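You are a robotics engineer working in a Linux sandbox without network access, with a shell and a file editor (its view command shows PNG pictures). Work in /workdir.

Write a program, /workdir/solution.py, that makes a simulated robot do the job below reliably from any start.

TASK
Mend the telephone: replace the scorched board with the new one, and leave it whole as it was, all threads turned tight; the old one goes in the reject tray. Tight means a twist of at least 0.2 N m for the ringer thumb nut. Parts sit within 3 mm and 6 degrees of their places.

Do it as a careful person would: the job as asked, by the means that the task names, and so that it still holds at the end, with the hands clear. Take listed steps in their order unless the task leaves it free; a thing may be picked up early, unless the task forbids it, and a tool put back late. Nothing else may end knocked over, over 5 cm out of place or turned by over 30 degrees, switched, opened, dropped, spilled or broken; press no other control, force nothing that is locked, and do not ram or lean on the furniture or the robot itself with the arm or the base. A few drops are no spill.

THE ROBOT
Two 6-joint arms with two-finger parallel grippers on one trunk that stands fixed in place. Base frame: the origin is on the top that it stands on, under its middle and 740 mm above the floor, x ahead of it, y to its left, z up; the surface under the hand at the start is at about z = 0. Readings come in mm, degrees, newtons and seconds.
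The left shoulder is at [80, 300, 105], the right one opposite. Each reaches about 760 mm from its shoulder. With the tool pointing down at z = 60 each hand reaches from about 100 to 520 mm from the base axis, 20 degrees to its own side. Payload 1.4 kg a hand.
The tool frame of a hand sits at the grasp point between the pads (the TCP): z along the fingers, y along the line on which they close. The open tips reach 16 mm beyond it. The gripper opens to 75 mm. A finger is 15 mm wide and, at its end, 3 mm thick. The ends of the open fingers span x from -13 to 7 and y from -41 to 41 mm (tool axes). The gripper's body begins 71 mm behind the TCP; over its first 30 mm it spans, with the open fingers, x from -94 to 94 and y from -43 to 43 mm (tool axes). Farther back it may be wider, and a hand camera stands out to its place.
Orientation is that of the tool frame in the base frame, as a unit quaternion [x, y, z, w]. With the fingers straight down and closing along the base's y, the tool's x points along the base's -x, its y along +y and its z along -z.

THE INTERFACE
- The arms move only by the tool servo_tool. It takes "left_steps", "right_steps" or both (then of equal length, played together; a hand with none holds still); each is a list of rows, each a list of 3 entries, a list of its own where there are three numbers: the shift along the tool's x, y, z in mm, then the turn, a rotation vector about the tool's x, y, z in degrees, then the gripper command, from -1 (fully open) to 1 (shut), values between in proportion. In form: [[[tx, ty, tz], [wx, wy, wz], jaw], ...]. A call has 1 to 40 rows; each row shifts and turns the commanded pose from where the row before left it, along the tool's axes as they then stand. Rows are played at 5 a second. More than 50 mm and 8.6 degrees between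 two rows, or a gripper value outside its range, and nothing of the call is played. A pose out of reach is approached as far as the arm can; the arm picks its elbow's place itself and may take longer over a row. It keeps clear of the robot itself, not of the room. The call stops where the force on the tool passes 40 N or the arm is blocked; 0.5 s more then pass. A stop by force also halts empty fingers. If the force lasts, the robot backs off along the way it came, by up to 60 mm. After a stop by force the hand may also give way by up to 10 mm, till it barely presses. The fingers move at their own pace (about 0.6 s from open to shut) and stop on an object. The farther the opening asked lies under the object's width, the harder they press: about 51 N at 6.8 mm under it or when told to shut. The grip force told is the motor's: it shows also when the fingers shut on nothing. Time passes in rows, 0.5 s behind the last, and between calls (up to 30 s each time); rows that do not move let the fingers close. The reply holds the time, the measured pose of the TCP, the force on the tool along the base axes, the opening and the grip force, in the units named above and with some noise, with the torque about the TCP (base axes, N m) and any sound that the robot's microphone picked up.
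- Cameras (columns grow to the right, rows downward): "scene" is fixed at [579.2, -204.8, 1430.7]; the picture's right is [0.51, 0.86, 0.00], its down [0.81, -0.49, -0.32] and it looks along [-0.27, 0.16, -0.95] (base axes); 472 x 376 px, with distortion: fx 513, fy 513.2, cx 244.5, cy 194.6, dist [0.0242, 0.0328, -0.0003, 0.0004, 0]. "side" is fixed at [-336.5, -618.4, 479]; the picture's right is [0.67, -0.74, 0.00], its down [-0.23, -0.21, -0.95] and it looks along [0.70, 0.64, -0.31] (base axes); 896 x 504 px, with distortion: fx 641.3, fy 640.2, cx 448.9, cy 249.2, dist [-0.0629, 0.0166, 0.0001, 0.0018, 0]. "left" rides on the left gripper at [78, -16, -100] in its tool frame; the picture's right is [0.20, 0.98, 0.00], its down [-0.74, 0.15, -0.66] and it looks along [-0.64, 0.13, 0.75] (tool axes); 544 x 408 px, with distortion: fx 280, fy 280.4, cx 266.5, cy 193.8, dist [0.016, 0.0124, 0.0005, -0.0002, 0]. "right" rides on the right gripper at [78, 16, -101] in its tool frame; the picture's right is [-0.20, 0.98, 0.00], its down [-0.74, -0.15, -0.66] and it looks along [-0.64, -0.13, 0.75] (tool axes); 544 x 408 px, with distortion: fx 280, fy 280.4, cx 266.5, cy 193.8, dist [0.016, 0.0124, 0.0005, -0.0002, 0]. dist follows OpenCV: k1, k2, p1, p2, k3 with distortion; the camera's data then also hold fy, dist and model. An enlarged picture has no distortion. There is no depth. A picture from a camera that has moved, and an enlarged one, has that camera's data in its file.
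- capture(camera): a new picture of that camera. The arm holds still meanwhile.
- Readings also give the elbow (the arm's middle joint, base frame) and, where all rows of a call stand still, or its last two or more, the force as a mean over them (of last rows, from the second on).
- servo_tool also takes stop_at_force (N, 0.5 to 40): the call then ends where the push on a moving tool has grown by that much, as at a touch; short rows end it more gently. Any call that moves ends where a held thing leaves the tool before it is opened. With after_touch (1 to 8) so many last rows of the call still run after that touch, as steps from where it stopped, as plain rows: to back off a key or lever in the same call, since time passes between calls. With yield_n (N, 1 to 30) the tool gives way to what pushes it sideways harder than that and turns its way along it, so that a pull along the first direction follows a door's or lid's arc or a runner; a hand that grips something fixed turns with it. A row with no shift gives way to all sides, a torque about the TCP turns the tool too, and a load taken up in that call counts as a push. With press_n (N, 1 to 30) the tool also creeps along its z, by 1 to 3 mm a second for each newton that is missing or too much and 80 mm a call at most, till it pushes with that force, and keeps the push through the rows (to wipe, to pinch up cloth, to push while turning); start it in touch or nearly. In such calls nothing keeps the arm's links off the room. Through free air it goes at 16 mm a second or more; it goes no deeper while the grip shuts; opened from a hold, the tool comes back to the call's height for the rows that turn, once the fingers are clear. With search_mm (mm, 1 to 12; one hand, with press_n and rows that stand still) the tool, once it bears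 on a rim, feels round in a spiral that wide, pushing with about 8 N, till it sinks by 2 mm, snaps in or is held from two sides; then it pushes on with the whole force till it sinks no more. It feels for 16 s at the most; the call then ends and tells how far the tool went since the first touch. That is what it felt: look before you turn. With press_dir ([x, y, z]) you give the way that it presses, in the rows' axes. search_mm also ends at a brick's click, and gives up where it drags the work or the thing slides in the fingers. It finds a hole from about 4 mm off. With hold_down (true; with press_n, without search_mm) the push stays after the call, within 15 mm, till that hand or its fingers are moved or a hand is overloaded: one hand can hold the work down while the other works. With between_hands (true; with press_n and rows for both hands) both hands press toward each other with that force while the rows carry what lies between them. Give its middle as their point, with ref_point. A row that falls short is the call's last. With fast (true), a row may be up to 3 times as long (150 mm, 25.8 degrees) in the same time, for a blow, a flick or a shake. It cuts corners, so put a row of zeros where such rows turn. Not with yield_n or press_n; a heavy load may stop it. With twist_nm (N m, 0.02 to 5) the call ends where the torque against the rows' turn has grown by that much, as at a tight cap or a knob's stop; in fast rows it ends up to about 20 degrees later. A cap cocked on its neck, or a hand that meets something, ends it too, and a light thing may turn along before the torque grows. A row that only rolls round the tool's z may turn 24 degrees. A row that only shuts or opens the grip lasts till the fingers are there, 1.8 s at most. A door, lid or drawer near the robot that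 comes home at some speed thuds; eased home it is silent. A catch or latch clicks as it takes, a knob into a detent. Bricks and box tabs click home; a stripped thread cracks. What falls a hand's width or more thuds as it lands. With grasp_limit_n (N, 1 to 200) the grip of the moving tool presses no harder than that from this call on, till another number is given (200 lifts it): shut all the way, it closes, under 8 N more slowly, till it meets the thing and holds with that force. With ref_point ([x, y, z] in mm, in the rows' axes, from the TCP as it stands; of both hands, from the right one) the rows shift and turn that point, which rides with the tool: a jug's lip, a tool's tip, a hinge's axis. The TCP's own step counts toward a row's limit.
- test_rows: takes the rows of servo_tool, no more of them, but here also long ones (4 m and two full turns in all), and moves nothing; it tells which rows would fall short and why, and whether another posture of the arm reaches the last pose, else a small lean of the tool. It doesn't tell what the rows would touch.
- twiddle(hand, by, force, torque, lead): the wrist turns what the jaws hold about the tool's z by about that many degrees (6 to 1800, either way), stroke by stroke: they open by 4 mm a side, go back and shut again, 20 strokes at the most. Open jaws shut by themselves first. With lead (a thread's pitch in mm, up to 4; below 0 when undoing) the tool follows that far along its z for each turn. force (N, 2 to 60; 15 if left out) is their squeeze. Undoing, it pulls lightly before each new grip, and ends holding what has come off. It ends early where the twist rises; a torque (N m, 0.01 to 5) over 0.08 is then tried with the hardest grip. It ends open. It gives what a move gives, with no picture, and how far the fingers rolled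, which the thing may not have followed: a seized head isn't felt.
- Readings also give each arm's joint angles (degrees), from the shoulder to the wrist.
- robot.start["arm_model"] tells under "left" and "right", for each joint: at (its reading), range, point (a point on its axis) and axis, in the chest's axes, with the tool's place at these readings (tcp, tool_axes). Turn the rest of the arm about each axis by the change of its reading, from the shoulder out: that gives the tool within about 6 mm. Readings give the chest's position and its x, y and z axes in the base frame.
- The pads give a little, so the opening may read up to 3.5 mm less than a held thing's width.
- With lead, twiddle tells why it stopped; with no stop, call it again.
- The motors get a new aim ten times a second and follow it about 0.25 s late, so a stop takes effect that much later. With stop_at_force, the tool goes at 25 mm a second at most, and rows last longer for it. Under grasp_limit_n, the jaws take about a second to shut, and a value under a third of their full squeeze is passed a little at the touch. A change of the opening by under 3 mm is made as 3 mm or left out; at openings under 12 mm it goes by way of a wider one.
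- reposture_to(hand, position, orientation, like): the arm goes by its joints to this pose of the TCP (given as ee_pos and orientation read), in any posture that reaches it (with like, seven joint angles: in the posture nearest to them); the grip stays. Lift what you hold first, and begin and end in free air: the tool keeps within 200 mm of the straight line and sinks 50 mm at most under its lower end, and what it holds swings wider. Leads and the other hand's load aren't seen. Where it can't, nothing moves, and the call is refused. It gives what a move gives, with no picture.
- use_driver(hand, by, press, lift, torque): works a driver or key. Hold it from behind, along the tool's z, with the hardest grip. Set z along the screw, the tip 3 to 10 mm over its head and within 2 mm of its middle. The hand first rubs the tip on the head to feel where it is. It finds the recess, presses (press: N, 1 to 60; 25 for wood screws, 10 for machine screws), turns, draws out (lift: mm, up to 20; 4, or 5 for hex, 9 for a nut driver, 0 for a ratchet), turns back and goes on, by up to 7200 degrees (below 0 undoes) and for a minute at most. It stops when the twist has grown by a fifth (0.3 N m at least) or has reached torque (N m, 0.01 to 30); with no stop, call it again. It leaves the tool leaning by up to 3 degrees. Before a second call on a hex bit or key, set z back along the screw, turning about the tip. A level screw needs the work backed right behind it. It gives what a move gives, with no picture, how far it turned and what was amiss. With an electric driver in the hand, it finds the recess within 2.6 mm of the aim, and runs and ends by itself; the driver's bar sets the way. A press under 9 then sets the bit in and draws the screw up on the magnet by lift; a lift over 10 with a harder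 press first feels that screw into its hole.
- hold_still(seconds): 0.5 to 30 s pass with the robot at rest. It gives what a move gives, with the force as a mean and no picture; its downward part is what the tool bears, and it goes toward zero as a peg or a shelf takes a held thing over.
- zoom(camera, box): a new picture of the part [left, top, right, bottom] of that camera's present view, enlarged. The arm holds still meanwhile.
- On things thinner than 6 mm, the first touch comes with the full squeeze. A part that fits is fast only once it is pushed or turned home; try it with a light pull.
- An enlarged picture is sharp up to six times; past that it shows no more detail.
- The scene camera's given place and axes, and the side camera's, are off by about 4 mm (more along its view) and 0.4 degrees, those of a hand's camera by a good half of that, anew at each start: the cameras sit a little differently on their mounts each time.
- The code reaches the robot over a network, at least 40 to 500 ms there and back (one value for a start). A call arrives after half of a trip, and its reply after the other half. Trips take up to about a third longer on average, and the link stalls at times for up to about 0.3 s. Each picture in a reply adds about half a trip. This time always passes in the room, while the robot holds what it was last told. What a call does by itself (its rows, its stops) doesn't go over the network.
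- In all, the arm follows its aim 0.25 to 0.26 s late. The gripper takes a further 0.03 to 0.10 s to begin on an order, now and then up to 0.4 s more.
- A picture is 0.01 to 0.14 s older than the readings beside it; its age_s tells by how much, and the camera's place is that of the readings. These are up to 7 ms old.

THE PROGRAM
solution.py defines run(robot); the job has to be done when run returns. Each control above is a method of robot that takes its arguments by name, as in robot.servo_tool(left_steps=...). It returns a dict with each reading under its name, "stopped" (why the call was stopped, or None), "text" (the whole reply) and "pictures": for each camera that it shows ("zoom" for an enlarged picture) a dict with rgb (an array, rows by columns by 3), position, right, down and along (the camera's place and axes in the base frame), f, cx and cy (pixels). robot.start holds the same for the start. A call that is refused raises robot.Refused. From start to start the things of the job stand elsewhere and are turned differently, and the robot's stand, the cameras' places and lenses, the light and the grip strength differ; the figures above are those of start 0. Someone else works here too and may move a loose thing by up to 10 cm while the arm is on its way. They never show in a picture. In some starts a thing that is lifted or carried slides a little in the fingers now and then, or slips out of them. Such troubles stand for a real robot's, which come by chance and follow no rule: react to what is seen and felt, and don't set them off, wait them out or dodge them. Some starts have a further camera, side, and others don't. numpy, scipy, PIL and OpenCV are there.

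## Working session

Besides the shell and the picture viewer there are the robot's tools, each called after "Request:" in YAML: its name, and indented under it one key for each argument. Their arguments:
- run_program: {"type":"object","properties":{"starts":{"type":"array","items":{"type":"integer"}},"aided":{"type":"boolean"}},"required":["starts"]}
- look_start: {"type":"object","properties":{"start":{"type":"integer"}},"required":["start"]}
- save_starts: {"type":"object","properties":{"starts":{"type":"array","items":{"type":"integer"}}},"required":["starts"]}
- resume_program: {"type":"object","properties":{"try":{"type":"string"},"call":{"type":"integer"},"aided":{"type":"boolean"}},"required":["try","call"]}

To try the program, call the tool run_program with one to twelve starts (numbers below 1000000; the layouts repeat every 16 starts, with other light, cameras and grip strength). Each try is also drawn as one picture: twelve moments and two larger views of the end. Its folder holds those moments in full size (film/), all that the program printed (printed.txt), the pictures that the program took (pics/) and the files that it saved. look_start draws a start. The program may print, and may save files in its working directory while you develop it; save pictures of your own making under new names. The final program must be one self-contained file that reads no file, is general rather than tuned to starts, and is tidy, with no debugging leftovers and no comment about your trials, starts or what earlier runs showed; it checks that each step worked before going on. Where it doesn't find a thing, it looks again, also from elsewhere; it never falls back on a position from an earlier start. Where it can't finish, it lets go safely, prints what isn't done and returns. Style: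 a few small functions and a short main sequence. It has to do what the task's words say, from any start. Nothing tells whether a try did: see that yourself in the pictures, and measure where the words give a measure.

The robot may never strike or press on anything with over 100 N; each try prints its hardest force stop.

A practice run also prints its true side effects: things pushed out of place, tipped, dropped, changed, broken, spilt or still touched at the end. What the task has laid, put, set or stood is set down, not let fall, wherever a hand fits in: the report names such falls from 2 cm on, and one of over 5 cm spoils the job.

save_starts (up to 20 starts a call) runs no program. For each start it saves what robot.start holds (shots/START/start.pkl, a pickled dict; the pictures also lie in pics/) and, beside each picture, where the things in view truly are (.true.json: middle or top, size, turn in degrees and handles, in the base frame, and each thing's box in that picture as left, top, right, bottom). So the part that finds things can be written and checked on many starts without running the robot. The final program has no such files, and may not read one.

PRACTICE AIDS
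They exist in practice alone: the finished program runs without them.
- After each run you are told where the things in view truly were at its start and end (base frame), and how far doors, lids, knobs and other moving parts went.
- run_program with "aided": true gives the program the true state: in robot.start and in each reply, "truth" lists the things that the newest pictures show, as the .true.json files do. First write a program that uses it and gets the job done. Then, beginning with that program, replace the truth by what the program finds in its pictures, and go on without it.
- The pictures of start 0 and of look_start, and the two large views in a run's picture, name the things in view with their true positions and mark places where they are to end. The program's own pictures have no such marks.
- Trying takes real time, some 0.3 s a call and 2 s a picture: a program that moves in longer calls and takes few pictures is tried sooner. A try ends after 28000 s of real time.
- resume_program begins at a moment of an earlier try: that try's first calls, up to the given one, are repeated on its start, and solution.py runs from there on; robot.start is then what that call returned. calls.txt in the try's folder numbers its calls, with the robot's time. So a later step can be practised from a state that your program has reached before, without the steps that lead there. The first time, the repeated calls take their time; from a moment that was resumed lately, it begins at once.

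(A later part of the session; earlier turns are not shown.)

Request:
run_program:
  starts: [3]
  aided: true

```text
start 3: the program ran to its end; ended at 4 s after 7 calls; force stops 0; side effects: none; picture: runs/002_start3/film.png
truly, at the start (base frame, mm): telephone base middle [278.0, 29.0, 16.0], turned -73.0 degrees; new board middle [365.0, 269.0, 20.0], turned -95.0 degrees; telephone keypad middle [231.0, 15.0, 41.0], turned -73.0 degrees; telephone handset middle [328.0, 44.0, 95.0], turned -73.0 degrees; telephone housing middle [278.0, 29.0, 62.0], turned -73.0 degrees; reject tray top [345.0, -450.0, 4.0], turned -90.0 degrees; antistatic pad middle [365.0, 269.0, 4.0], turned -98.0 degrees; reject tray middle [345.0, -450.0, 16.0], turned -90.0 degrees; leaflet middle [556.0, -81.0, 133.0], turned -90.0 degrees; closure cover middle [365.0, -705.0, 22.0], turned 0.0 degrees
truly, at the end (base frame, mm): telephone base middle [278.0, 29.0, 16.0], turned -73.0 degrees; new board middle [365.0, 269.0, 20.0], turned -95.0 degrees; telephone keypad middle [231.0, 15.0, 41.0], turned -73.0 degrees; telephone handset middle [328.0, 44.0, 95.0], turned -73.0 degrees; telephone housing middle [278.0, 29.0, 62.0], turned -73.0 degrees; reject tray top [345.0, -450.0, 4.0], turned -90.0 degrees; antistatic pad middle [365.0, 269.0, 4.0], turned -98.0 degrees; reject tray middle [345.0, -450.0, 16.0], turned -90.0 degrees; leaflet middle [556.0, -81.0, 133.0], turned -90.0 degrees; closure cover middle [365.0, -705.0, 22.0], turned 0.0 degrees
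p_z': [0.0, 43.0]}]
{'position': array([-85.5, -11.9, 636.9]), 'right': array([-0.1571, -0.9876,  0.    ]), 'down': array([-0.783 ,  0.1245, -0.6095]), 'along': array([ 0.6019, -0.0957, -0.7928]), 'f': 703.1, 'cx': 277.8, 'cy': 377.7, 'age_s': 0.021, 'rgb': (376, 472, 3)} dict_keys(['stopped', 'text', '3.51 times; it has an f, cx and cy of its own', 'truth', 'pictures'])
{'position': array([-85.5, -11.9, 636.9]), 'right': array([-0.1571, -0.9876,  0.    ]), 'down': array([-0.783 ,  0.1245, -0.6095]), 'along': array([ 0.6019, -0.0957, -0.7928]), 'f': 1462.9, 'cx': 540.5, 'cy': 728.1, 'age_s': 0.02, 'rgb': (376, 472, 3)} dict_keys(['stopped', 'text', '7.30 times; it has an f, cx and cy of its own', 'truth', 'pictures'])
{'position': array([-85.5, -11.9, 636.9]), 'right': array([-0.1571, -0.9876,  0.    ]), 'down': array([-0.783 ,  0.1245, -0.6095]), 'along': array([ 0.6019, -0.0957, -0.7928]), 'f': 1356.8, 'cx': 131.5, 'cy': 705.8, 'age_s': 0.016, 'rgb': (376, 472, 3)} dict_keys(['stopped', 'text', '6.77 times; it has an f, cx and cy of its own', 'truth', 'pictures'])
{'position': array([-85.5, -11.9, 636.9]), 'right': array([-0.1571, -0.9876,  0.    ]), 'down': array([-0.783 ,  0.1245, -0.6095]), 'along': array([ 0.6019, -0.0957, -0.7928]), 'f': 1459.3, 'cx': 504.7, 'cy': 403.0, 'age_s': 0.035, 'rgb': (376, 472, 3)} dict_keys(['stopped', 'text', '7.28 times; it has an f, cx and cy of its own', 'truth', 'pictures'])
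{'position': array([-85.5, -11.9, 636.9]), 'right': array([-0.1571, -0.9876,  0.    ]), 'down': array([-0.783 ,  0.1245, -0.6095]), 'along': array([ 0.6019, -0.0957, -0.7928]), 'f': 1353.7, 'cx': 131.8, 'cy': 420.9, 'age_s': 0.044, 'rgb': (376, 472, 3)} dict_keys(['stopped', 'text', '6.75 times; it has an f, cx and cy of its own', 'truth', 'pictures'])
{'position': array([-85.5, -11.9, 636.9]), 'right': array([-0.1571, -0.9876,  0.    ]), 'down': array([-0.783 ,  0.1245, -0.6095]), 'along': array([ 0.6019, -0.0957, -0.7928]), 'f': 944.6, 'cx': 397.8, 'cy': 68.9, 'age_s': 0.043, 'rgb': (376, 472, 3)} dict_keys(['stopped', 'text', '4.71 times; it has an f, cx and cy of its own', 'truth', 'pictures'])
{'position': array([-85.5, -11.9, 636.9]), 'right': array([-0.1571, -0.9876,  0.    ]), 'down': array([-0.783 ,  0.1245, -0.6095]), 'along': array([ 0.6019, -0.0957, -0.7928]), 'f': 1456.6, 'cx': 933.4, 'cy': 47.6, 'age_s': 0.028, 'rgb': (376, 472, 3)} dict_keys(['stopped', 'text', '7.27 times; it has an f, cx and cy of its own', 'truth', 'pictures'])
```

```bash
cd /workdir; ls -R runs | head -50; cd runs/002_start3; cat calls.txt; python3 -c "
from PIL import Image
W=Image.new('RGB',(472*3,376*3))
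for i in range(7):
    im=Image.open(f'z{i}.png'); W.paste(im,((i%3)*472,(i//3)*376))
W.save('/tmp/a.png')
"
```

```text
runs:
002_start3

runs/002_start3:
calls.txt
film
film.png
pics
printed.txt
solution.py
z0.png
z1.png
z2.png
z3.png
z4.png
z5.png
z6.png

runs/002_start3/film:
00_0s.png
01_0s.png
02_0s.png
03_0s.png
04_0s.png
05_0s.png
06_4s.png
07_4s.png
08_4s.png
09_4s.png
10_4s.png
11_4s.png

runs/002_start3/pics:
000_left.json
000_left.png
000_right.json
000_right.png
000_scene.json
000_scene.png
000_side.json
000_side.png
001_zoom.json
001_zoom.png
002_zoom.json
002_zoom.png
003_zoom.json
003_zoom.png
004_zoom.json
004_zoom.png
005_zoom.json
1 0.2 s zoom
2 0.8 s zoom
3 1.5 s zoom
4 2.1 s zoom
5 2.7 s zoom
6 3.3 s zoom
7 3.9 s zoom
```

View /tmp/a.png

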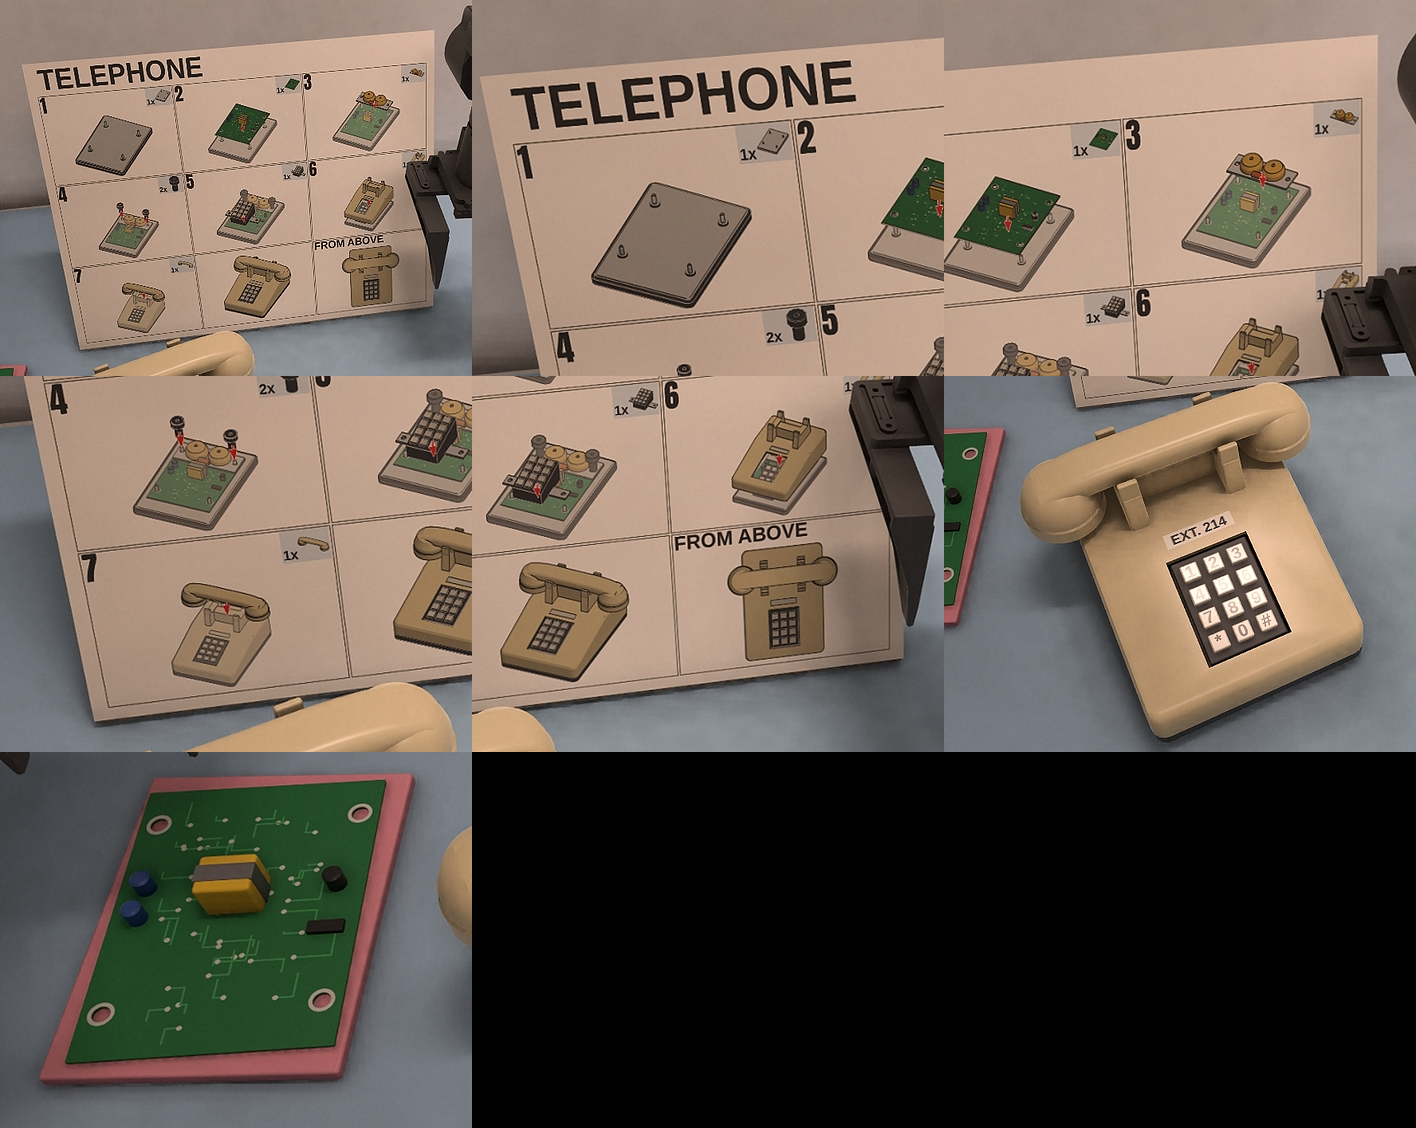

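```bash
cd /workdir; python3 -c "
import pickle
for i in range(16):
    s=pickle.load(open(f'shots/{i}/start.pkl','rb'))
    print(i,{k:(v['position'].tolist(),v['rgb'].shape[:2],v['f']) for k,v in s['pictures'].items() if k in('scene','side')}, s['pictures']['left']['rgb'].shape, s['pictures']['left']['f'])
from PIL import Image
W=Image.new('RGB',(448*4,252*4))
for i in range(16):
    im=Image.open(f'shots/{i}/pics/000_side.png').resize((448,252))
    W.paste(im,((i%4)*448,(i//4)*252))
W.save('/tmp/a.png')
"
```

```text
0 {'scene': ([579.2, -204.8, 1430.7], (376, 472), 513.0), 'side': ([-336.5, -618.4, 479.0], (504, 896), 641.3)} (408, 544, 3) 280.0
1 {'scene': ([507.6, 1.0, 1465.9], (376, 472), 513.0), 'side': ([41.4, -1015.2, 450.2], (504, 896), 641.3)} (408, 544, 3) 280.0
2 {'scene': ([-90.8, 14.9, 631.3], (376, 472), 203.7), 'side': ([-239.8, -698.1, 376.6], (504, 896), 641.3)} (408, 544, 3) 280.0
3 {'scene': ([-85.5, -11.9, 636.9], (376, 472), 200.4), 'side': ([164.1, -1392.7, 477.9], (504, 896), 641.3)} (408, 544, 3) 280.0
4 {'scene': ([472.4, 770.0, 1498.3], (376, 472), 513.0), 'side': ([-517.3, -1706.4, 1109.6], (504, 896), 641.3)} (408, 544, 3) 280.0
5 {'scene': ([-100.3, 52.2, 642.4], (376, 472), 248.0), 'side': ([-652.8, -847.0, 1350.2], (504, 896), 641.3)} (408, 544, 3) 280.0
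6 {'scene': ([391.9, 189.8, 1489.2], (376, 472), 513.0), 'side': ([-218.5, -1655.8, 669.3], (504, 896), 641.3)} (408, 544, 3) 280.0
7 {'scene': ([-102.4, 47.6, 635.9], (376, 472), 192.0), 'side': ([-558.7, -523.0, 443.7], (504, 896), 641.3)} (408, 544, 3) 280.0
8 {'scene': ([483.5, 225.1, 1464.2], (376, 472), 513.0), 'side': ([-263.6, -600.7, 474.5], (504, 896), 641.3)} (408, 544, 3) 280.0
9 {'scene': ([468.4, 310.5, 1451.6], (376, 472), 513.0), 'side': ([-1384.1, -2132.4, 952.0], (504, 896), 641.3)} (408, 544, 3) 280.0
10 {'scene': ([543.2, -153.3, 1474.9], (376, 472), 513.0), 'side': ([-460.9, -1481.0, 882.5], (504, 896), 641.3)} (408, 544, 3) 280.0
11 {'scene': ([540.1, 37.5, 1139.7], (376, 472), 445.4), 'side': ([-99.6, -1536.8, 497.6], (504, 896), 641.3)} (408, 544, 3) 280.0
12 {'scene': ([-98.9, -24.3, 626.0], (376, 472), 218.6), 'side': ([-544.0, -1054.6, 551.2], (504, 896), 641.3)} (408, 544, 3) 280.0
13 {'scene': ([525.4, -209.6, 1135.2], (376, 472), 463.4), 'side': ([-10.8, -917.8, 560.5], (504, 896), 558.2)} (408, 544, 3) 280.0
14 {'scene': ([-32.0, -134.9, 1067.1], (376, 472), 513.0), 'side': ([36.9, -954.5, 410.4], (504, 896), 640.9)} (408, 544, 3) 280.0
15 {'scene': ([-106.6, 18.0, 618.0], (376, 472), 214.7), 'side': ([383.2, -784.1, 402.6], (504, 896), 641.3)} (408, 544, 3) 280.0
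```

View /tmp/a.png

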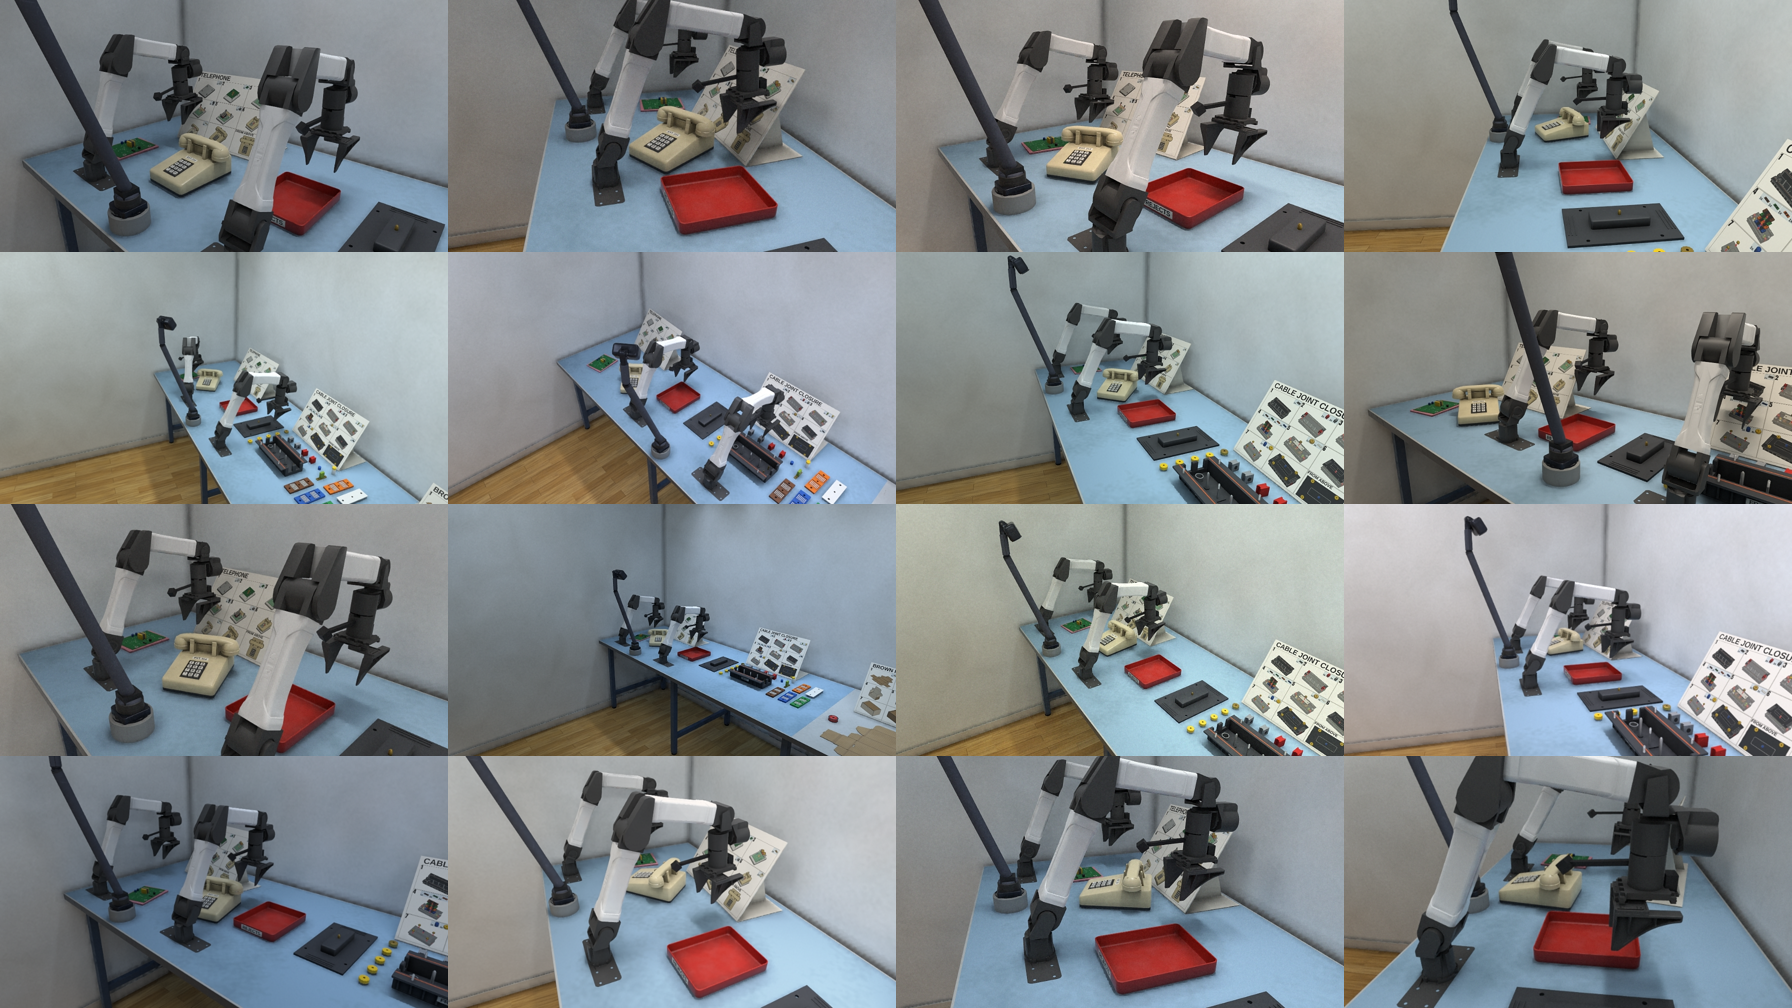

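```bash
mkdir -p /workdir/dev; cd /workdir; cat > dev/h.py <<'E'
import numpy as np, pickle, time
from scipy.spatial.transform import Rotation as Rot
np.set_printoptions(precision=2, suppress=True, linewidth=160)
def T(p=(0,0,0),R=np.eye(3)):
    M=np.eye(4); M[:3,:3]=R; M[:3,3]=p; return M
def Rz(d): return Rot.from_euler('z',d,degrees=True).as_matrix()
def Ry(d): return Rot.from_euler('y',d,degrees=True).as_matrix()
def Rx(d): return Rot.from_euler('x',d,degrees=True).as_matrix()
DOWN=np.diag([-1.,1,-1])
def pose(r,h): return T(r[h+'_ee_pos'],Rot.from_quat(r[h+'_orientation']).as_matrix())
def rows_between(A,B,jaw,step=30,turn=7):
    d=np.linalg.norm(B[:3,3]-A[:3,3]); w=Rot.from_matrix(A[:3,:3].T@B[:3,:3]).as_rotvec(degrees=True)
    n=int(max(1,np.ceil(d/step),np.ceil(np.linalg.norm(w)/turn)))
    out=[];R=A[:3,:3]
    for i in range(n):
        out.append([(R.T@(B[:3,3]-A[:3,3])/n).tolist(),(w/n).tolist(),jaw])
        R=R@Rot.from_rotvec(w/n,degrees=True).as_matrix()
    return out
def diff(A,B):
    return B[:3,3]-A[:3,3], Rot.from_matrix(B[:3,:3]@A[:3,:3].T).as_rotvec(degrees=True)
E
cat > solution.py <<'E'
import sys,os,time
print(os.getcwd(), os.path.exists('/workdir/dev/h.py'), os.cpu_count())
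sys.path.insert(0,'/workdir/dev')
from h import *
def run(robot):
    r=robot.start
    cmd=pose(r,'left')
    def go(B,**k):
        nonlocal cmd,r
        t=time.time()
        r=robot.servo_tool(left_steps=rows_between(cmd,B,-1),**k); cmd=B
        print('cmd',B[:3,3],'err',*diff(B,pose(r,'left')),'F',r['left_force'],r['left_joint angles'],r['time'],r['stopped'],list(r.get('pictures',{})),round(time.time()-t,2))
    go(T([395,297,220],DOWN))
    print(r['text'])
    for i in range(3): go(cmd.copy())
    for ax in range(3):
        for s in (1,1,1,1,1,1,-1,-1,-1,-1,-1,-1):
            B=cmd.copy(); B[ax,3]+=s; go(B)
    go(T([330,200,220],Rz(-20)@DOWN))
    go(T([300,72,200],Rz(0)@DOWN))
    t=time.time(); c=robot.capture(camera='left'); print(time.time()-t, c['text'], c.keys())
    t=time.time(); c=robot.zoom(camera='left',box=[136,50,408,254]); print(time.time()-t, c['text'], c.keys())
    print(robot.test_rows(left_steps=[[[-300,0,0],[0,0,0],-1]]))
    print(robot.test_rows(left_steps=[[[-10,0,0],[0,0,0],-1]]))
    print(robot.hold_still(seconds=0.5)['text'])
E
```

```text
(no output)
```

Request:
run_program:
  starts: [0]
  aided: true

```text
start 0: the program ran to its end; ended at 36 s after 47 calls; force stops 0; side effects: none; picture: runs/003_start0/film.png
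truly, at the start (base frame, mm): telephone base middle [270.0, 72.0, 16.0], turned -91.0 degrees; new board middle [262.0, 423.0, 20.0], turned -88.0 degrees; telephone keypad middle [220.0, 73.0, 41.0], turned -91.0 degrees; telephone handset middle [322.0, 71.0, 95.0], turned -91.0 degrees; telephone housing middle [270.0, 72.0, 62.0], turned -91.0 degrees; reject tray top [345.0, -250.0, 4.0], turned -90.0 degrees; reject tray middle [345.0, -250.0, 16.0], turned -90.0 degrees; leaflet middle [576.0, 180.0, 133.0], turned -87.0 degrees; antistatic pad middle [262.0, 422.0, 4.0], turned -91.0 degrees; closure cover middle [365.0, -505.0, 22.0], turned 0.0 degrees; cover thumb nut middle [359.0, -640.0, 8.0], turned 90.0 degrees; tray thumb nut middle [485.0, -640.0, 8.0], turned 90.0 degrees; cover thumb nut middle [297.0, -640.0, 8.0], turned 90.0 degrees; cover thumb nut middle [235.0, -640.0, 8.0], turned 90.0 degrees
truly, at the end (base frame, mm): telephone base middle [270.0, 72.0, 16.0], turned -91.0 degrees; new board middle [262.0, 423.0, 20.0], turned -88.0 degrees; telephone keypad middle [220.0, 73.0, 41.0], turned -91.0 degrees; telephone handset middle [322.0, 71.0, 95.0], turned -91.0 degrees; telephone housing middle [270.0, 72.0, 62.0], turned -91.0 degrees; scorched board middle [275.0, 72.0, 30.0], turned -91.0 degrees; reject tray top [345.0, -250.0, 4.0], turned -90.0 degrees; reject tray middle [345.0, -250.0, 16.0], turned -90.0 degrees; closure cover middle [365.0, -505.0, 22.0], turned 0.0 degrees; leaflet middle [576.0, 180.0, 133.0], turned -87.0 degrees; cover thumb nut middle [359.0, -640.0, 8.0], turned 90.0 degrees; tray thumb nut middle [485.0, -640.0, 8.0], turned 90.0 degrees; cover thumb nut middle [297.0, -640.0, 8.0], turned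 90.0 degrees; antistatic pad middle [262.0, 422.0, 4.0], turned -91.0 degrees; cover thumb nut middle [235.0, -640.0, 8.0], turned 90.0 degrees
size': [122.0, 74.0, 43.0], 'yaw': -91.0, 'tilt': 0, 'foot_top_z': [20.0, 63.0]}, {'name': 'telephone handset', 'centre': [322.0, 71.0, 95.0], 'size': [214.0, 56.0, 47.0], 'yaw': -91.0, 'tilt': 0, 'foot_top_z': [71.0, 118.0]}, {'name': 'telephone housing', 'centre': [270.0, 72.0, 62.0], 'size': [156.0, 216.0, 99.0], 'yaw': -91.0, 'tilt': 0, 'foot_top_z': [12.0, 111.0]}, {'name': 'scorched board', 'centre': [275.0, 72.0, 30.0], 'size': [124.0, 160.0, 24.0], 'yaw': -91.0, 'tilt': 0, 'foot_top_z': [18.0, 42.0]}, {'name': 'reject tray', 'top': [345.0, -250.0, 4.0], 'size': [174.0, 214.0], 'yaw': -90.0}, {'name': 'reject tray', 'centre': [345.0, -250.0, 16.0], 'size': [180.0, 220.0, 32.0], 'yaw': -90.0, 'tilt': 0, 'foot_top_z': [0.0, 32.0]}, {'name': 'closure cover', 'centre': [365.0, -505.0, 22.0], 'size': [280.0, 160.0, 43.0], 'yaw': 0.0, 'tilt': 0, 'foot_top_z': [0.0, 43.0]}, {'name': 'leaflet', 'centre': [576.0, 180.0, 133.0], 'size': [420.0, 193.0, 265.0], 'yaw': -87.0, 'tilt': 0, 'foot_top_z': [0.0, 265.0]}, {'name': 'cover thumb nut', 'centre': [359.0, -640.0, 8.0], 'size': [28.0, 28.0, 16.0], 'yaw': 90.0, 'tilt': 0, 'foot_top_z': [0.0, 16.0]}, {'name': 'tray thumb nut', 'centre': [485.0, -640.0, 8.0], 'size': [28.0, 28.0, 16.0], 'yaw': 90.0, 'tilt': 0, 'foot_top_z': [0.0, 16.0]}, {'name': 'cover thumb nut', 'centre': [297.0, -640.0, 8.0], 'size': [28.0, 28.0, 16.0], 'yaw': 90.0, 'tilt': 0, 'foot_top_z': [0.0, 16.0]}, {'name': 'antistatic pad', 'centre': [262.0, 422.0, 4.0], 'size': [140.0, 180.0, 8.0], 'yaw': -91.0, 'tilt': 0, 'foot_top_z': [0.0, 8.0]}, {'name': 'cover thumb nut', 'centre': [235.0, -640.0, 8.0], 'size': [28.0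, 28.0, 16.0], 'yaw': 90.0, 'tilt': 0, 'foot_top_z': [0.0, 16.0]}], 'pictures': {}}
time: 35.8
left_ee_pos: [296.3, 74.8, 130.0]
left_orientation: [0.001, 1.0, 0.0, -0.004]
left_force: [0.4, 0.7, -0.6]
left_mean force: [-0.64, 0.45, -0.69]
left_ft_torque: [0.01, -0.03, 0.01]
left_opening: 75.0
left_finger_force: 0.0
left_joint angles: [38.6, 19.8, 0.0, 80.2, 80.4, 89.7, 38.5]
left_elbow: [144.9, 232.1, 353.2]
right_ee_pos: [396.6, -296.7, 122.0]
right_orientation: [0.001, 1.0, 0.003, -0.013]
right_force: [-0.2, -0.6, -0.4]
right_mean force: [-0.14, 0.05, -0.07]
right_ft_torque: [-0.01, -0.02, 0.0]
right_opening: 75.0
right_finger_force: 0.0
right_joint angles: [0.4, 25.9, 0.0, 73.7, 82.0, 89.7, 0.5]
right_elbow: [195.1, -299.3, 343.1]
chest position: [0.0, -0.2, 105.1]
chest axes: [[1.0, 0.0, 0.0], [0.0, 1.0, 0.0], [0.0, 0.0, 1.0]]
```

```bash
cd /workdir/runs/003_start0; cut -c1-330 printed.txt | grep -v '^right_\|^chest' | head -70; ls pics
```

```text
/workdir/runs/003_start0 True 2
cmd [395. 297. 220.] err [ -0.8  -1.2 -69.5] [-0.23  0.69 -0.23] F [-0.4, 0.7, -0.5] [0.6, 25.4, 0.0, 67.7, 87.6, 89.8, 0.4] 1.0 None [] 0.55
time: 1.0
left_ee_pos: [394.2, 295.8, 150.5]
left_orientation: [0.002, 1.0, -0.002, -0.006]
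left_force: [-0.4, 0.7, -0.5]
left_ft_torque: [-0.04, -0.03, -0.04]
left_opening: 75.0
left_finger_force: 0.1
left_joint angles: [0.6, 25.4, 0.0, 67.7, 87.6, 89.8, 0.4]
left_elbow: [192.9, 299.0, 343.9]
left hand out of reach, approached as far as the arm can: row 2 (row 2: joint 4 at its end (1 is at the shoulder); short by 18.0 mm and 0.0 degrees)
left joints allow a turn about the tool's z of: [120.0, -120.0]
cmd [395. 297. 220.] err [ -0.7  -0.4 -69.5] [-0.23  0.69 -0.11] F [0.0, 0.6, -0.4] [0.5, 25.4, 0.0, 67.7, 87.6, 89.8, 0.4] 1.8 None [] 0.47
cmd [395. 297. 220.] err [ -0.7  -0.4 -69.4] [-0.23  0.69 -0.11] F [0.1, 0.7, 0.7] [0.5, 25.4, 0.0, 67.7, 87.6, 89.8, 0.4] 2.6 None [] 0.55
cmd [395. 297. 220.] err [ -0.7  -0.4 -69.4] [-0.23  0.69 -0.11] F [0.5, -0.9, -1.0] [0.5, 25.4, 0.0, 67.7, 87.6, 89.8, 0.4] 3.3 None [] 0.38
cmd [396. 297. 220.] err [ -0.9  -0.4 -68.4] [-0.23  0.46 -0.11] F [-0.9, -0.7, 0.0] [0.5, 25.4, 0.0, 67.4, 87.7, 89.8, 0.4] 4.1 None [] 0.36
cmd [397. 297. 220.] err [ -1.   -0.5 -68. ] [-0.23  0.46 -0.11] F [-0.7, -0.1, 0.2] [0.5, 25.6, 0.0, 67.0, 87.8, 89.8, 0.4] 4.9 None [] 0.42
cmd [398. 297. 220.] err [ -1.6  -0.4 -68.3] [-0.23  0.46 -0.11] F [-0.3, -0.4, 0.1] [0.5, 25.8, 0.0, 66.8, 87.8, 89.8, 0.4] 5.7 None [] 0.34
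cmd [399. 297. 220.] err [ -1.9  -0.2 -68.5] [-0.23  0.34  0.  ] F [0.5, 0.2, 0.1] [0.4, 25.9, 0.0, 66.7, 87.8, 89.8, 0.4] 6.4 None [] 0.63
cmd [400. 297. 220.] err [ -2.8  -0.1 -68.8] [-0.23  0.34  0.  ] F [-0.7, -0.5, -0.1] [0.4, 25.9, 0.0, 66.7, 87.8, 89.8, 0.4] 7.2 None [] 0.36
cmd [401. 297. 220.] err [ -2.6  -0.6 -69.1] [-0.23  0.34 -0.11] F [0.3, 0.0, 0.0] [0.4, 26.2, 0.0, 66.4, 87.8, 89.8, 0.4] 8.0 None [] 0.38
cmd [400. 297. 220.] err [ -1.7  -0.2 -69.1] [-0.23  0.34  0.  ] F [-2.2, 0.4, -0.8] [0.4, 26.2, 0.0, 66.4, 87.8, 89.8, 0.4] 8.8 None [] 0.34
cmd [399. 297. 220.] err [ -0.7  -0.4 -69.1] [-0.23  0.34  0.  ] F [0.0, -0.3, -0.6] [0.4, 26.1, 0.0, 66.5, 87.8, 89.8, 0.4] 9.6 None [] 0.34
cmd [398. 297. 220.] err [ -0.7  -0.8 -69.6] [-0.23  0.46 -0.11] F [0.8, -0.2, -0.3] [0.5, 26.0, 0.0, 66.7, 87.8, 89.8, 0.4] 10.3 None [] 0.36
cmd [397. 297. 220.] err [  0.4  -0.3 -69.8] [-0.23  0.46 -0.11] F [0.4, -0.7, 0.9] [0.4, 26.1, 0.0, 66.7, 87.7, 89.8, 0.4] 11.1 None [] 0.37
cmd [396. 297. 220.] err [ -0.5  -0.4 -69.7] [-0.23  0.57 -0.11] F [0.0, 0.7, 0.6] [0.4, 25.7, 0.0, 67.3, 87.6, 89.8, 0.4] 11.9 None [] 0.58
cmd [395. 297. 220.] err [ -0.5  -0.2 -69.4] [-0.23  0.57 -0.11] F [1.5, -0.3, 0.7] [0.4, 25.4, 0.0, 67.6, 87.6, 89.8, 0.4] 12.7 None [] 0.41
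cmd [395. 298. 220.] err [ -0.6  -0.7 -69.5] [-0.23  0.69  0.  ] F [1.0, 0.0, 0.4] [0.3, 25.4, 0.0, 67.6, 87.6, 89.8, 0.3] 13.5 None [] 0.41
cmd [395. 299. 220.] err [ -0.6  -1.4 -69.5] [-0.23  0.69  0.  ] F [1.4, -0.1, -0.3] [0.3, 25.4, 0.0, 67.7, 87.6, 89.8, 0.3] 14.2 None [] 0.36
cmd [395. 300. 220.] err [ -0.3  -1.1 -69.7] [-0.23  0.69  0.  ] F [0.1, 0.1, 0.8] [0.1, 25.5, 0.0, 67.6, 87.6, 89.8, 0.1] 15.0 None [] 0.35
cmd [395. 301. 220.] err [ -0.5  -0.9 -69.6] [-0.23  0.69  0.  ] F [0.5, 1.1, -0.6] [-0.1, 25.5, 0.0, 67.6, 87.6, 89.8, -0.1] 15.8 None [] 0.35
cmd [395. 302. 220.] err [ -0.5  -2.  -69.6] [-0.23  0.69  0.  ] F [-0.7, -0.1, -0.1] [-0.1, 25.5, 0.0, 67.6, 87.6, 89.8, -0.1] 16.6 None [] 0.36
cmd [395. 303. 220.] err [ -0.5  -2.  -69.6] [-0.23  0.69  0.  ] F [1.2, -0.4, -1.1] [-0.2, 25.4, 0.0, 67.6, 87.6, 89.8, -0.2] 17.3 None [] 0.57
cmd [395. 302. 220.] err [ -0.5  -1.  -69.6] [-0.23  0.69  0.  ] F [0.3, 0.2, 0.1] [-0.2, 25.4, 0.0, 67.6, 87.6, 89.8, -0.2] 18.1 None [] 0.34
cmd [395. 301. 220.] err [ -0.5  -1.  -69.5] [-0.23  0.69 -0.11] F [-1.7, 0.5, 0.0] [-0.1, 25.5, 0.0, 67.6, 87.6, 89.8, -0.2] 18.9 None [] 0.37
cmd [395. 300. 220.] err [ -0.5  -0.7 -69.4] [-0.23  0.57 -0.23] F [2.4, 0.0, 0.8] [0.1, 25.4, 0.0, 67.7, 87.6, 89.8, -0.2] 19.7 None [] 0.35
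cmd [395. 299. 220.] err [ -0.5   0.8 -69.6] [-0.23  0.69 -0.23] F [1.1, -0.5, -0.4] [0.0, 25.4, 0.0, 67.6, 87.6, 89.8, -0.2] 20.4 None [] 0.35
cmd [395. 298. 220.] err [ -0.5   0.9 -69.6] [-0.23  0.69 -0.11] F [0.2, 0.2, -0.5] [0.1, 25.4, 0.0, 67.6, 87.6, 89.8, -0.1] 21.2 None [] 0.36
cmd [395. 297. 220.] err [ -0.6   0.3 -69.6] [-0.23  0.69 -0.23] F [-0.6, 0.4, 0.7] [0.3, 25.5, 0.0, 67.6, 87.6, 89.8, 0.2] 22.0 None [] 0.37
cmd [395. 297. 221.] err [ -0.8   0.8 -70.4] [-0.23  0.69 -0.11] F [0.7, -0.1, 0.0] [0.3, 25.4, 0.0, 67.6, 87.7, 89.8, 0.2] 22.8 None [] 0.59
cmd [395. 297. 222.] err [ -0.8   0.5 -71.2] [-0.23  0.57 -0.11] F [0.7, 0.5, -0.2] [0.3, 25.4, 0.0, 67.6, 87.6, 89.8, 0.2] 23.6 None [] 0.35
cmd [395. 297. 223.] err [ -1.3   0.5 -71.7] [-0.23  0.69 -0.11] F [0.8, 0.2, 0.1] [0.3, 25.4, 0.0, 67.4, 87.9, 89.8, 0.2] 24.3 None [] 0.35
cmd [395. 297. 224.] err [ -1.3   0.6 -72.7] [-0.23  0.69 -0.11] F [0.1, -1.1, 0.0] [0.3, 25.4, 0.0, 67.5, 87.9, 89.8, 0.2] 25.1 None [] 0.36
cmd [395. 297. 225.] err [ -1.2   0.1 -72.2] [-0.11  0.46 -0.11] F [2.0, 0.8, 0.5] [0.4, 25.2, 0.0, 67.4, 87.8, 89.9, 0.3] 25.9 None [] 0.35
cmd [395. 297. 226.] err [ -1.    0.3 -73.3] [-0.23  0.46  0.  ] F [0.5, 0.3, 0.3] [0.3, 25.2, 0.0, 67.4, 87.8, 89.8, 0.3] 26.7 None [] 0.35
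cmd [395. 297. 225.] err [ -1.7   0.3 -73.1] [-0.23  0.46  0.  ] F [1.0, 0.2, -0.3] [0.3, 25.0, 0.0, 67.9, 87.5, 89.8, 0.3] 27.5 None [] 0.38
cmd [395. 297. 224.] err [ -1.7   0.5 -72.9] [-0.23  0.46  0.  ] F [0.7, 0.7, 0.5] [0.3, 24.9, 0.0, 68.2, 87.3, 89.8, 0.3] 28.2 None [] 0.58
cmd [395. 297. 223.] err [ -2.    0.2 -72.7] [-0.23  0.46  0.  ] F [0.1, 0.4, 0.2] [0.3, 24.7, 0.0, 68.7, 87.0, 89.8, 0.4] 29.0 None [] 0.4
cmd [395. 297. 222.] err [ -1.9   0.  -73.2] [-0.23  0.46  0.  ] F [-0.4, 0.5, 0.2] [0.4, 24.8, 0.0, 68.9, 86.7, 89.8, 0.4] 29.8 None [] 0.39
cmd [395. 297. 221.] err [ -1.7   0.3 -73. ] [-0.23  0.46  0.  ] F [0.4, -0.1, 0.3] [0.3, 24.7, 0.0, 69.2, 86.5, 89.8, 0.3] 30.6 None [] 0.37
cmd [395. 297. 220.] err [ -1.6   0.6 -72.8] [-0.23  0.46  0.  ] F [1.7, 0.1, -0.3] [0.3, 24.7, 0.0, 69.4, 86.3, 89.8, 0.3] 31.4 None [] 0.35
cmd [330. 200. 220.] err [  0.1  -1.3 -69.9] [-0.19  0.27  0.08] F [1.5, -0.8, -0.5] [20.3, 13.7, 0.0, 83.5, 82.9, 89.7, 0.4] 32.8 None [] 0.63
cmd [300.  72. 200.] err [ -3.7   2.8 -70.1] [ 0.    0.46 -0.11] F [0.0, 0.7, -1.4] [38.6, 19.8, 0.0, 80.2, 80.4, 89.7, 38.6] 34.3 None [] 1.09
0.6413733959197998 taken dict_keys(['stopped', 'text', 'taken', 'truth', 'pictures'])
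0.501338005065918 2.01 times; it has an f, cx and cy of its own dict_keys(['stopped', 'text', '2.01 times; it has an f, cx and cy of its own', 'truth', 'pictures'])
{'stopped': None, 'text': 'left hand would fall short: row 1 (row 1: joint 4 at its end (1 is at the shoulder); short by 222.0 mm and 0.0 degrees; no clear posture reaches the last pose from here)', 'left hand would fall short': 'row 1 (row 1: joint 4 at its end (1 is at the shoulder); short by 222.0 mm and 0.0 degrees; no clear
{'stopped': None, 'text': 'every row is in reach', 'every row is in reach': '', 'truth': [{'name': 'telephone base', 'centre': [270.0, 72.0, 16.0], 'size': [156.0, 216.0, 32.0], 'yaw': -91.0, 'tilt': 0, 'foot_top_z': [0.0, 32.0]}, {'name': 'new board', 'centre': [262.0, 423.0, 20.0], 'size': [124.0, 160.0, 24.0], 'yaw': -88.0, '
time: 35.8
left_ee_pos: [296.3, 74.8, 130.0]
left_orientation: [0.001, 1.0, 0.0, -0.004]
left_force: [0.4, 0.7, -0.6]
left_mean force: [-0.64, 0.45, -0.69]
left_ft_torque: [0.01, -0.03, 0.01]
left_opening: 75.0
left_finger_force: 0.0
left_joint angles: [38.6, 19.8, 0.0, 80.2, 80.4, 89.7, 38.5]
left_elbow: [144.9, 232.1, 353.2]
000_left.json
000_left.png
000_right.json
000_right.png
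000_scene.json
000_scene.png
000_side.json
000_side.png
049_left.json
049_left.png
050_zoom.json
050_zoom.png
```

```bash
cd /workdir; cat > dev/mont.py <<'E'
import sys
from PIL import Image, ImageDraw
def mont(files,cols=3,out='/tmp/a.png',scale=1.0,label=True):
    ims=[Image.open(f).convert('RGB') if isinstance(f,str) else Image.fromarray(f) for f in files]
    ims=[im.resize((int(im.width*scale),int(im.height*scale)),Image.LANCZOS) for im in ims]
    w=max(i.width for i in ims);h=max(i.height for i in ims)
    cols=min(cols,len(ims))
    W=Image.new('RGB',(w*cols,h*((len(ims)+cols-1)//cols)))
    for i,im in enumerate(ims):
        if label and isinstance(files[i],str): ImageDraw.Draw(im).text((3,3),files[i].split('/')[-1],fill=(255,255,0))
        W.paste(im,((i%cols)*w,(i//cols)*h))
    W.save(out)
if __name__=='__main__':
    mont(sys.argv[3:],int(sys.argv[1]),scale=float(sys.argv[2]))
E
python3 dev/mont.py 2 1 runs/003_start0/pics/049_left.png runs/003_start0/pics/050_zoom.png; cat runs/003_start0/pics/049_left.json runs/003_start0/pics/050_zoom.json; python3 -c "
import pickle
for i in (0,4,7):
    s=pickle.load(open(f'shots/{i}/start.pkl','rb')); print(s['arm_model']['left']['at'],s['arm_model']['left']['point'],s['arm_model']['left']['tcp'],s['left_ee_pos'])"
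```

```text
{"position": [217.9, 58.4, 231.5], "right": [-0.2014, 0.9795, -0.0004], "down": [0.7436, 0.1531, 0.651], "along": [0.6376, 0.1308, -0.7591], "f": 280.0, "cx": 266.5, "cy": 193.8, "fy": 280.4, "dist": [0.016, 0.0124, 0.0005, -0.0002, 0], "model": "radial", "age_s": 0.047}{"position": [217.9, 58.4, 231.5], "right": [-0.2012, 0.9796, -0.0004], "down": [0.7436, 0.153, 0.651], "along": [0.6377, 0.1306, -0.7591], "f": 562.5, "cx": 260.9, "cy": 288.1, "age_s": 0.024}[0.39, 25.05, 0.0, 75.19, 80.82, 89.78, 0.4] [[60.0, 300.0, -40.9], [80.0, 299.8, 0.0], [80.0, 299.8, 0.0], [191.8, 299.1, 239.2], [443.5, 297.4, 254.7], [481.7, 297.1, 180.0], [441.5, 297.3, 145.4]] [395.1, 296.8, 15.3] [395.3, 296.9, 120.4]
[-61.94, 20.81, 0.0, 81.37, 77.13, 90.11, -61.84] [[60.0, 300.0, -40.9], [69.4, 317.6, 0.0], [69.4, 317.6, 0.0], [113.6, 400.4, 246.8], [232.2, 622.9, 253.8], [251.1, 658.6, 180.2], [232.7, 624.1, 144.5]] [189.2, 625.6, 13.3] [189.2, 625.6, 118.2]
[11.93, 24.83, 0.0, 74.08, 81.75, 89.7, 11.9] [[60.0, 300.0, -40.9], [79.6, 295.8, 0.0], [79.6, 295.8, 0.0], [188.0, 272.9, 239.6], [433.9, 220.9, 261.0], [471.7, 213.0, 186.5], [432.7, 221.0, 151.7]] [387.1, 220.7, 21.2] [387.1, 220.7, 126.2]
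```

View /tmp/a.png

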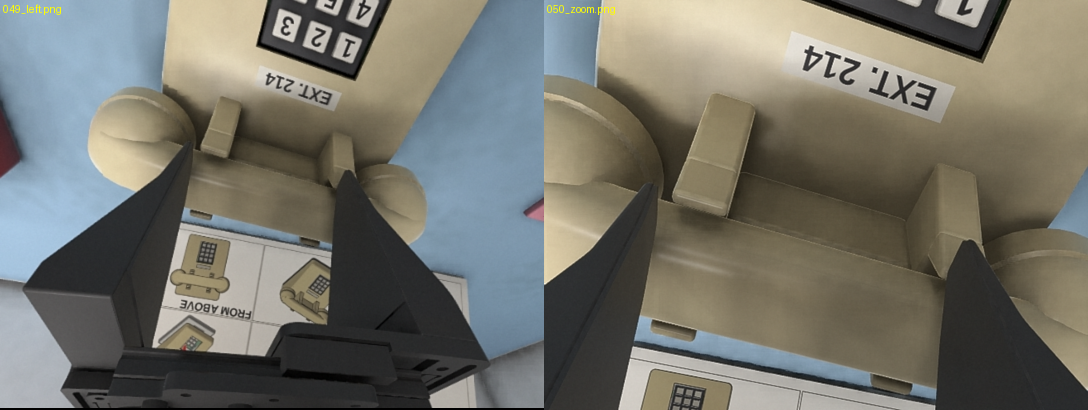

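```bash
cd /workdir; cat >> dev/h.py <<'E'
from PIL import Image
def ik(M,hand):
    x,z=M[:3,0],M[:3,2]; side=1 if hand=='left' else -1
    W=M[:3,3]-166.25*z-44*x-[60,300*side,105]
    az=np.arctan2(W[1],W[0]); er=np.array([np.cos(az),np.sin(az),0]); et=np.array([-er[1],er[0],0])
    S=np.arctan2(z@er,z[2])%(2*np.pi); d=np.sin(S)*er+[0,0,np.cos(S)]
    swing=np.arcsin(z@et)
    r,h=W@er-74*np.sin(S)-20,W[2]-74*np.cos(S)
    D=np.hypot(r,h); a,b=264,252.24
    c=(a*a+b*b-D*D)/(2*a*b)
    if abs(c)>1: return None
    j2=np.arctan2(r,h)-np.arccos((a*a+D*D-b*b)/(2*a*D))
    j4=np.pi-np.arccos(c)+np.arctan2(60,245)
    x0=np.cross(et,d)
    roll=np.arctan2(np.cross(x0,x)@z,x0@x)
    return np.degrees([-side*az,j2,j4,S-j2-j4,np.pi/2+side*swing,-side*roll])
def tool(p,head=0,tilt=0): return T(p,Rz(head)@Ry(-tilt)@DOWN)
class R_:
    def __init__(s,robot):
        s.robot=robot; s.r=robot.start; s.jaw={'left':-1,'right':-1}; s.log=open('log.txt','w'); s.n=0; s.pics=[]
        if 'left_ee_pos' not in s.r: s.r=robot.hold_still(seconds=0.5)
        for h in s.jaw:
            if s.r[h+'_finger_force']>3: s.jaw[h]=1
    def p(s,*a): print(*a,file=s.log,flush=True)
    def pose(s,h): return pose(s.r,h)
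    def rep(s,h,B=None):
        r=s.r; extra=[l for l in r['text'].split('\n') if not l.startswith(('left_','right_','chest','time')) and 'joints allow' not in l]
        s.p(h,np.array(r[h+'_ee_pos']),*(diff(B,s.pose(h)) if B is not None else ()),'F',r[h+'_force'],'o',r[h+'_opening'],r[h+'_finger_force'],'t',r['time'],r['stopped'],extra)
    def go(s,h,B,step=30,fix=0,**k):
        for i in range(fix+1):
            rows=rows_between(s.pose(h),B,s.jaw[h],step)
            while rows:
                s.r=s.robot.servo_tool(**{h+'_steps':rows[:40]},**k); rows=rows[40:]
            s.rep(h,B)
    def up(s,h,d,**k):
        B=s.pose(h); B[:3,3]+=d if np.ndim(d) else [0,0,d]; s.go(h,B,**k)
    def grip(s,h,jaw,**k):
        s.jaw[h]=jaw; s.r=s.robot.servo_tool(**{h+'_steps':[[[0,0,0],[0,0,0],jaw]]},**k); s.rep(h)
    def keep(s,r,name,key):
        p=r['pictures'][key]; Image.fromarray(p['rgb']).save(name+'.png'); p=dict(p); p['truth']=r.get('truth'); p['read']={k:v for k,v in s.r.items() if k.startswith(('left_','right_'))}
        pickle.dump(p,open(name+'.pkl','wb')); s.last=r; return p
    def cap(s,cam,name): return s.keep(s.robot.capture(camera=cam),name,cam)
    def zoom(s,cam,box,name): return s.keep(s.robot.zoom(camera=cam,box=[int(b) for b in box]),name,'zoom')
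    def zoom_at(s,cam,P,rad,name):
        p=s.fixed[cam]; d=np.array(P)-p['position']; z=d@p['along']; u=p['cx']+p['f']*(d@p['right'])/z; v=p['cy']+p['f']*(d@p['down'])/z
        H,W=p['rgb'].shape[:2]; b=p['f']*rad/z; a=b*W/H
        return s.zoom(cam,[max(0,u-a),max(0,v-b),min(W,u+a),min(H,v+b)],name)
    def truth(s,*names):
        for t in s.last.get('truth',[]):
            if 'centre' in t and any(n in t['name'] for n in names): s.p('   T',{k:v for k,v in t.items() if k!='box'})
def fixed(start): return pickle.load(open(f'/workdir/shots/{start}/start.pkl','rb'))['pictures']
E
python3 -c "
import sys; sys.path.insert(0,'dev')
from h import *
for i in (0,4,7):
    s=pickle.load(open(f'shots/{i}/start.pkl','rb'))
    for h in ('left','right'): print(ik(pose(s,h),h),s[h+'_joint angles'])
for t in (0,10,20,30):
  for z in (105,170): print(t,z,ik(tool([322,71,z],-91,t),'left'))
"
cat > solution.py <<'E'
import sys; sys.path.insert(0,'/workdir/dev')
from h import *
def run(robot):
    a=R_(robot); a.fixed=fixed(0); L='left'
    a.zoom_at('side',[380,-297,200],130,'g0')
    a.go('right',tool([330,-297,130],-50,0)); a.zoom_at('side',[330,-297,200],130,'g1')
    a.go('right',tool([330,-297,130],42,0)); a.zoom_at('side',[330,-297,200],130,'g2')
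    a.go('right',tool([200,-500,130],-55,0))
    a.zoom_at('side',[270,72,60],100,'s0'); a.zoom_at('scene',[270,72,60],140,'s1')
    a.go(L,tool([330,250,170],-40,20))
    a.go(L,tool([322,110,190],-91,25),fix=1); a.p(ik(a.pose(L),L),a.r['left_joint angles']); a.cap(L,'h0')
    a.go(L,tool([322,71,150],-91,20),fix=1); a.cap(L,'h1')
    a.go(L,tool([322,71,108],-91,20),fix=1,step=10,stop_at_force=15); a.cap(L,'h2'); a.zoom_at('side',[322,71,110],70,'s2')
    a.grip(L,1); a.cap(L,'h3'); a.truth('handset')
    a.up(L,60,step=15); a.cap(L,'h4'); a.truth('handset'); a.zoom_at('side',[322,71,150],110,'s3')
    a.zoom_at('side',[300,72,80],50,'s4'); a.zoom_at('scene',[270,72,60],140,'s5')
E
```

```text
[ 0.37 25.07 75.12 80.84 89.76  0.36] [0.4, 25.1, 0.0, 75.2, 80.8, 89.8, 0.4]
[ 0.31 25.89 73.66 81.94 89.65  0.42] [0.4, 25.9, 0.0, 73.7, 82.0, 89.7, 0.5]
[-61.94  20.8   81.42  77.07  90.12 -61.83] [-61.9, 20.8, 0.0, 81.4, 77.1, 90.1, -61.8]
[ 0.39 25.9  73.57 81.9  89.76  0.27] [0.4, 25.9, 0.0, 73.6, 81.9, 89.8, 0.3]
[11.9  24.8  74.12 81.7  89.63 11.9 ] [11.9, 24.8, 0.0, 74.1, 81.7, 89.7, 11.9]
[ 0.37 25.96 73.58 82.06 89.65  0.37] [0.4, 25.9, 0.0, 73.7, 82.0, 89.7, 0.4]
0 105 [ 46.26  23.58  80.57  75.85  90.   -44.74]
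0 170 [ 46.26  25.78  62.46  91.77  90.   -44.74]
10 105 [ 42.93  16.89  88.64  67.76  82.58 -47.64]
10 170 [ 42.93  18.48  71.64  83.16  82.58 -47.64]
20 105 [ 39.15  10.96  96.37  60.    74.4  -50.11]
20 170 [ 39.15  11.97  80.31  75.05  74.4  -50.11]
30 105 [ 35.     5.91 103.81  52.39  65.51 -52.09]
30 170 [ 35.     6.27  88.6   67.24  65.51 -52.09]
```

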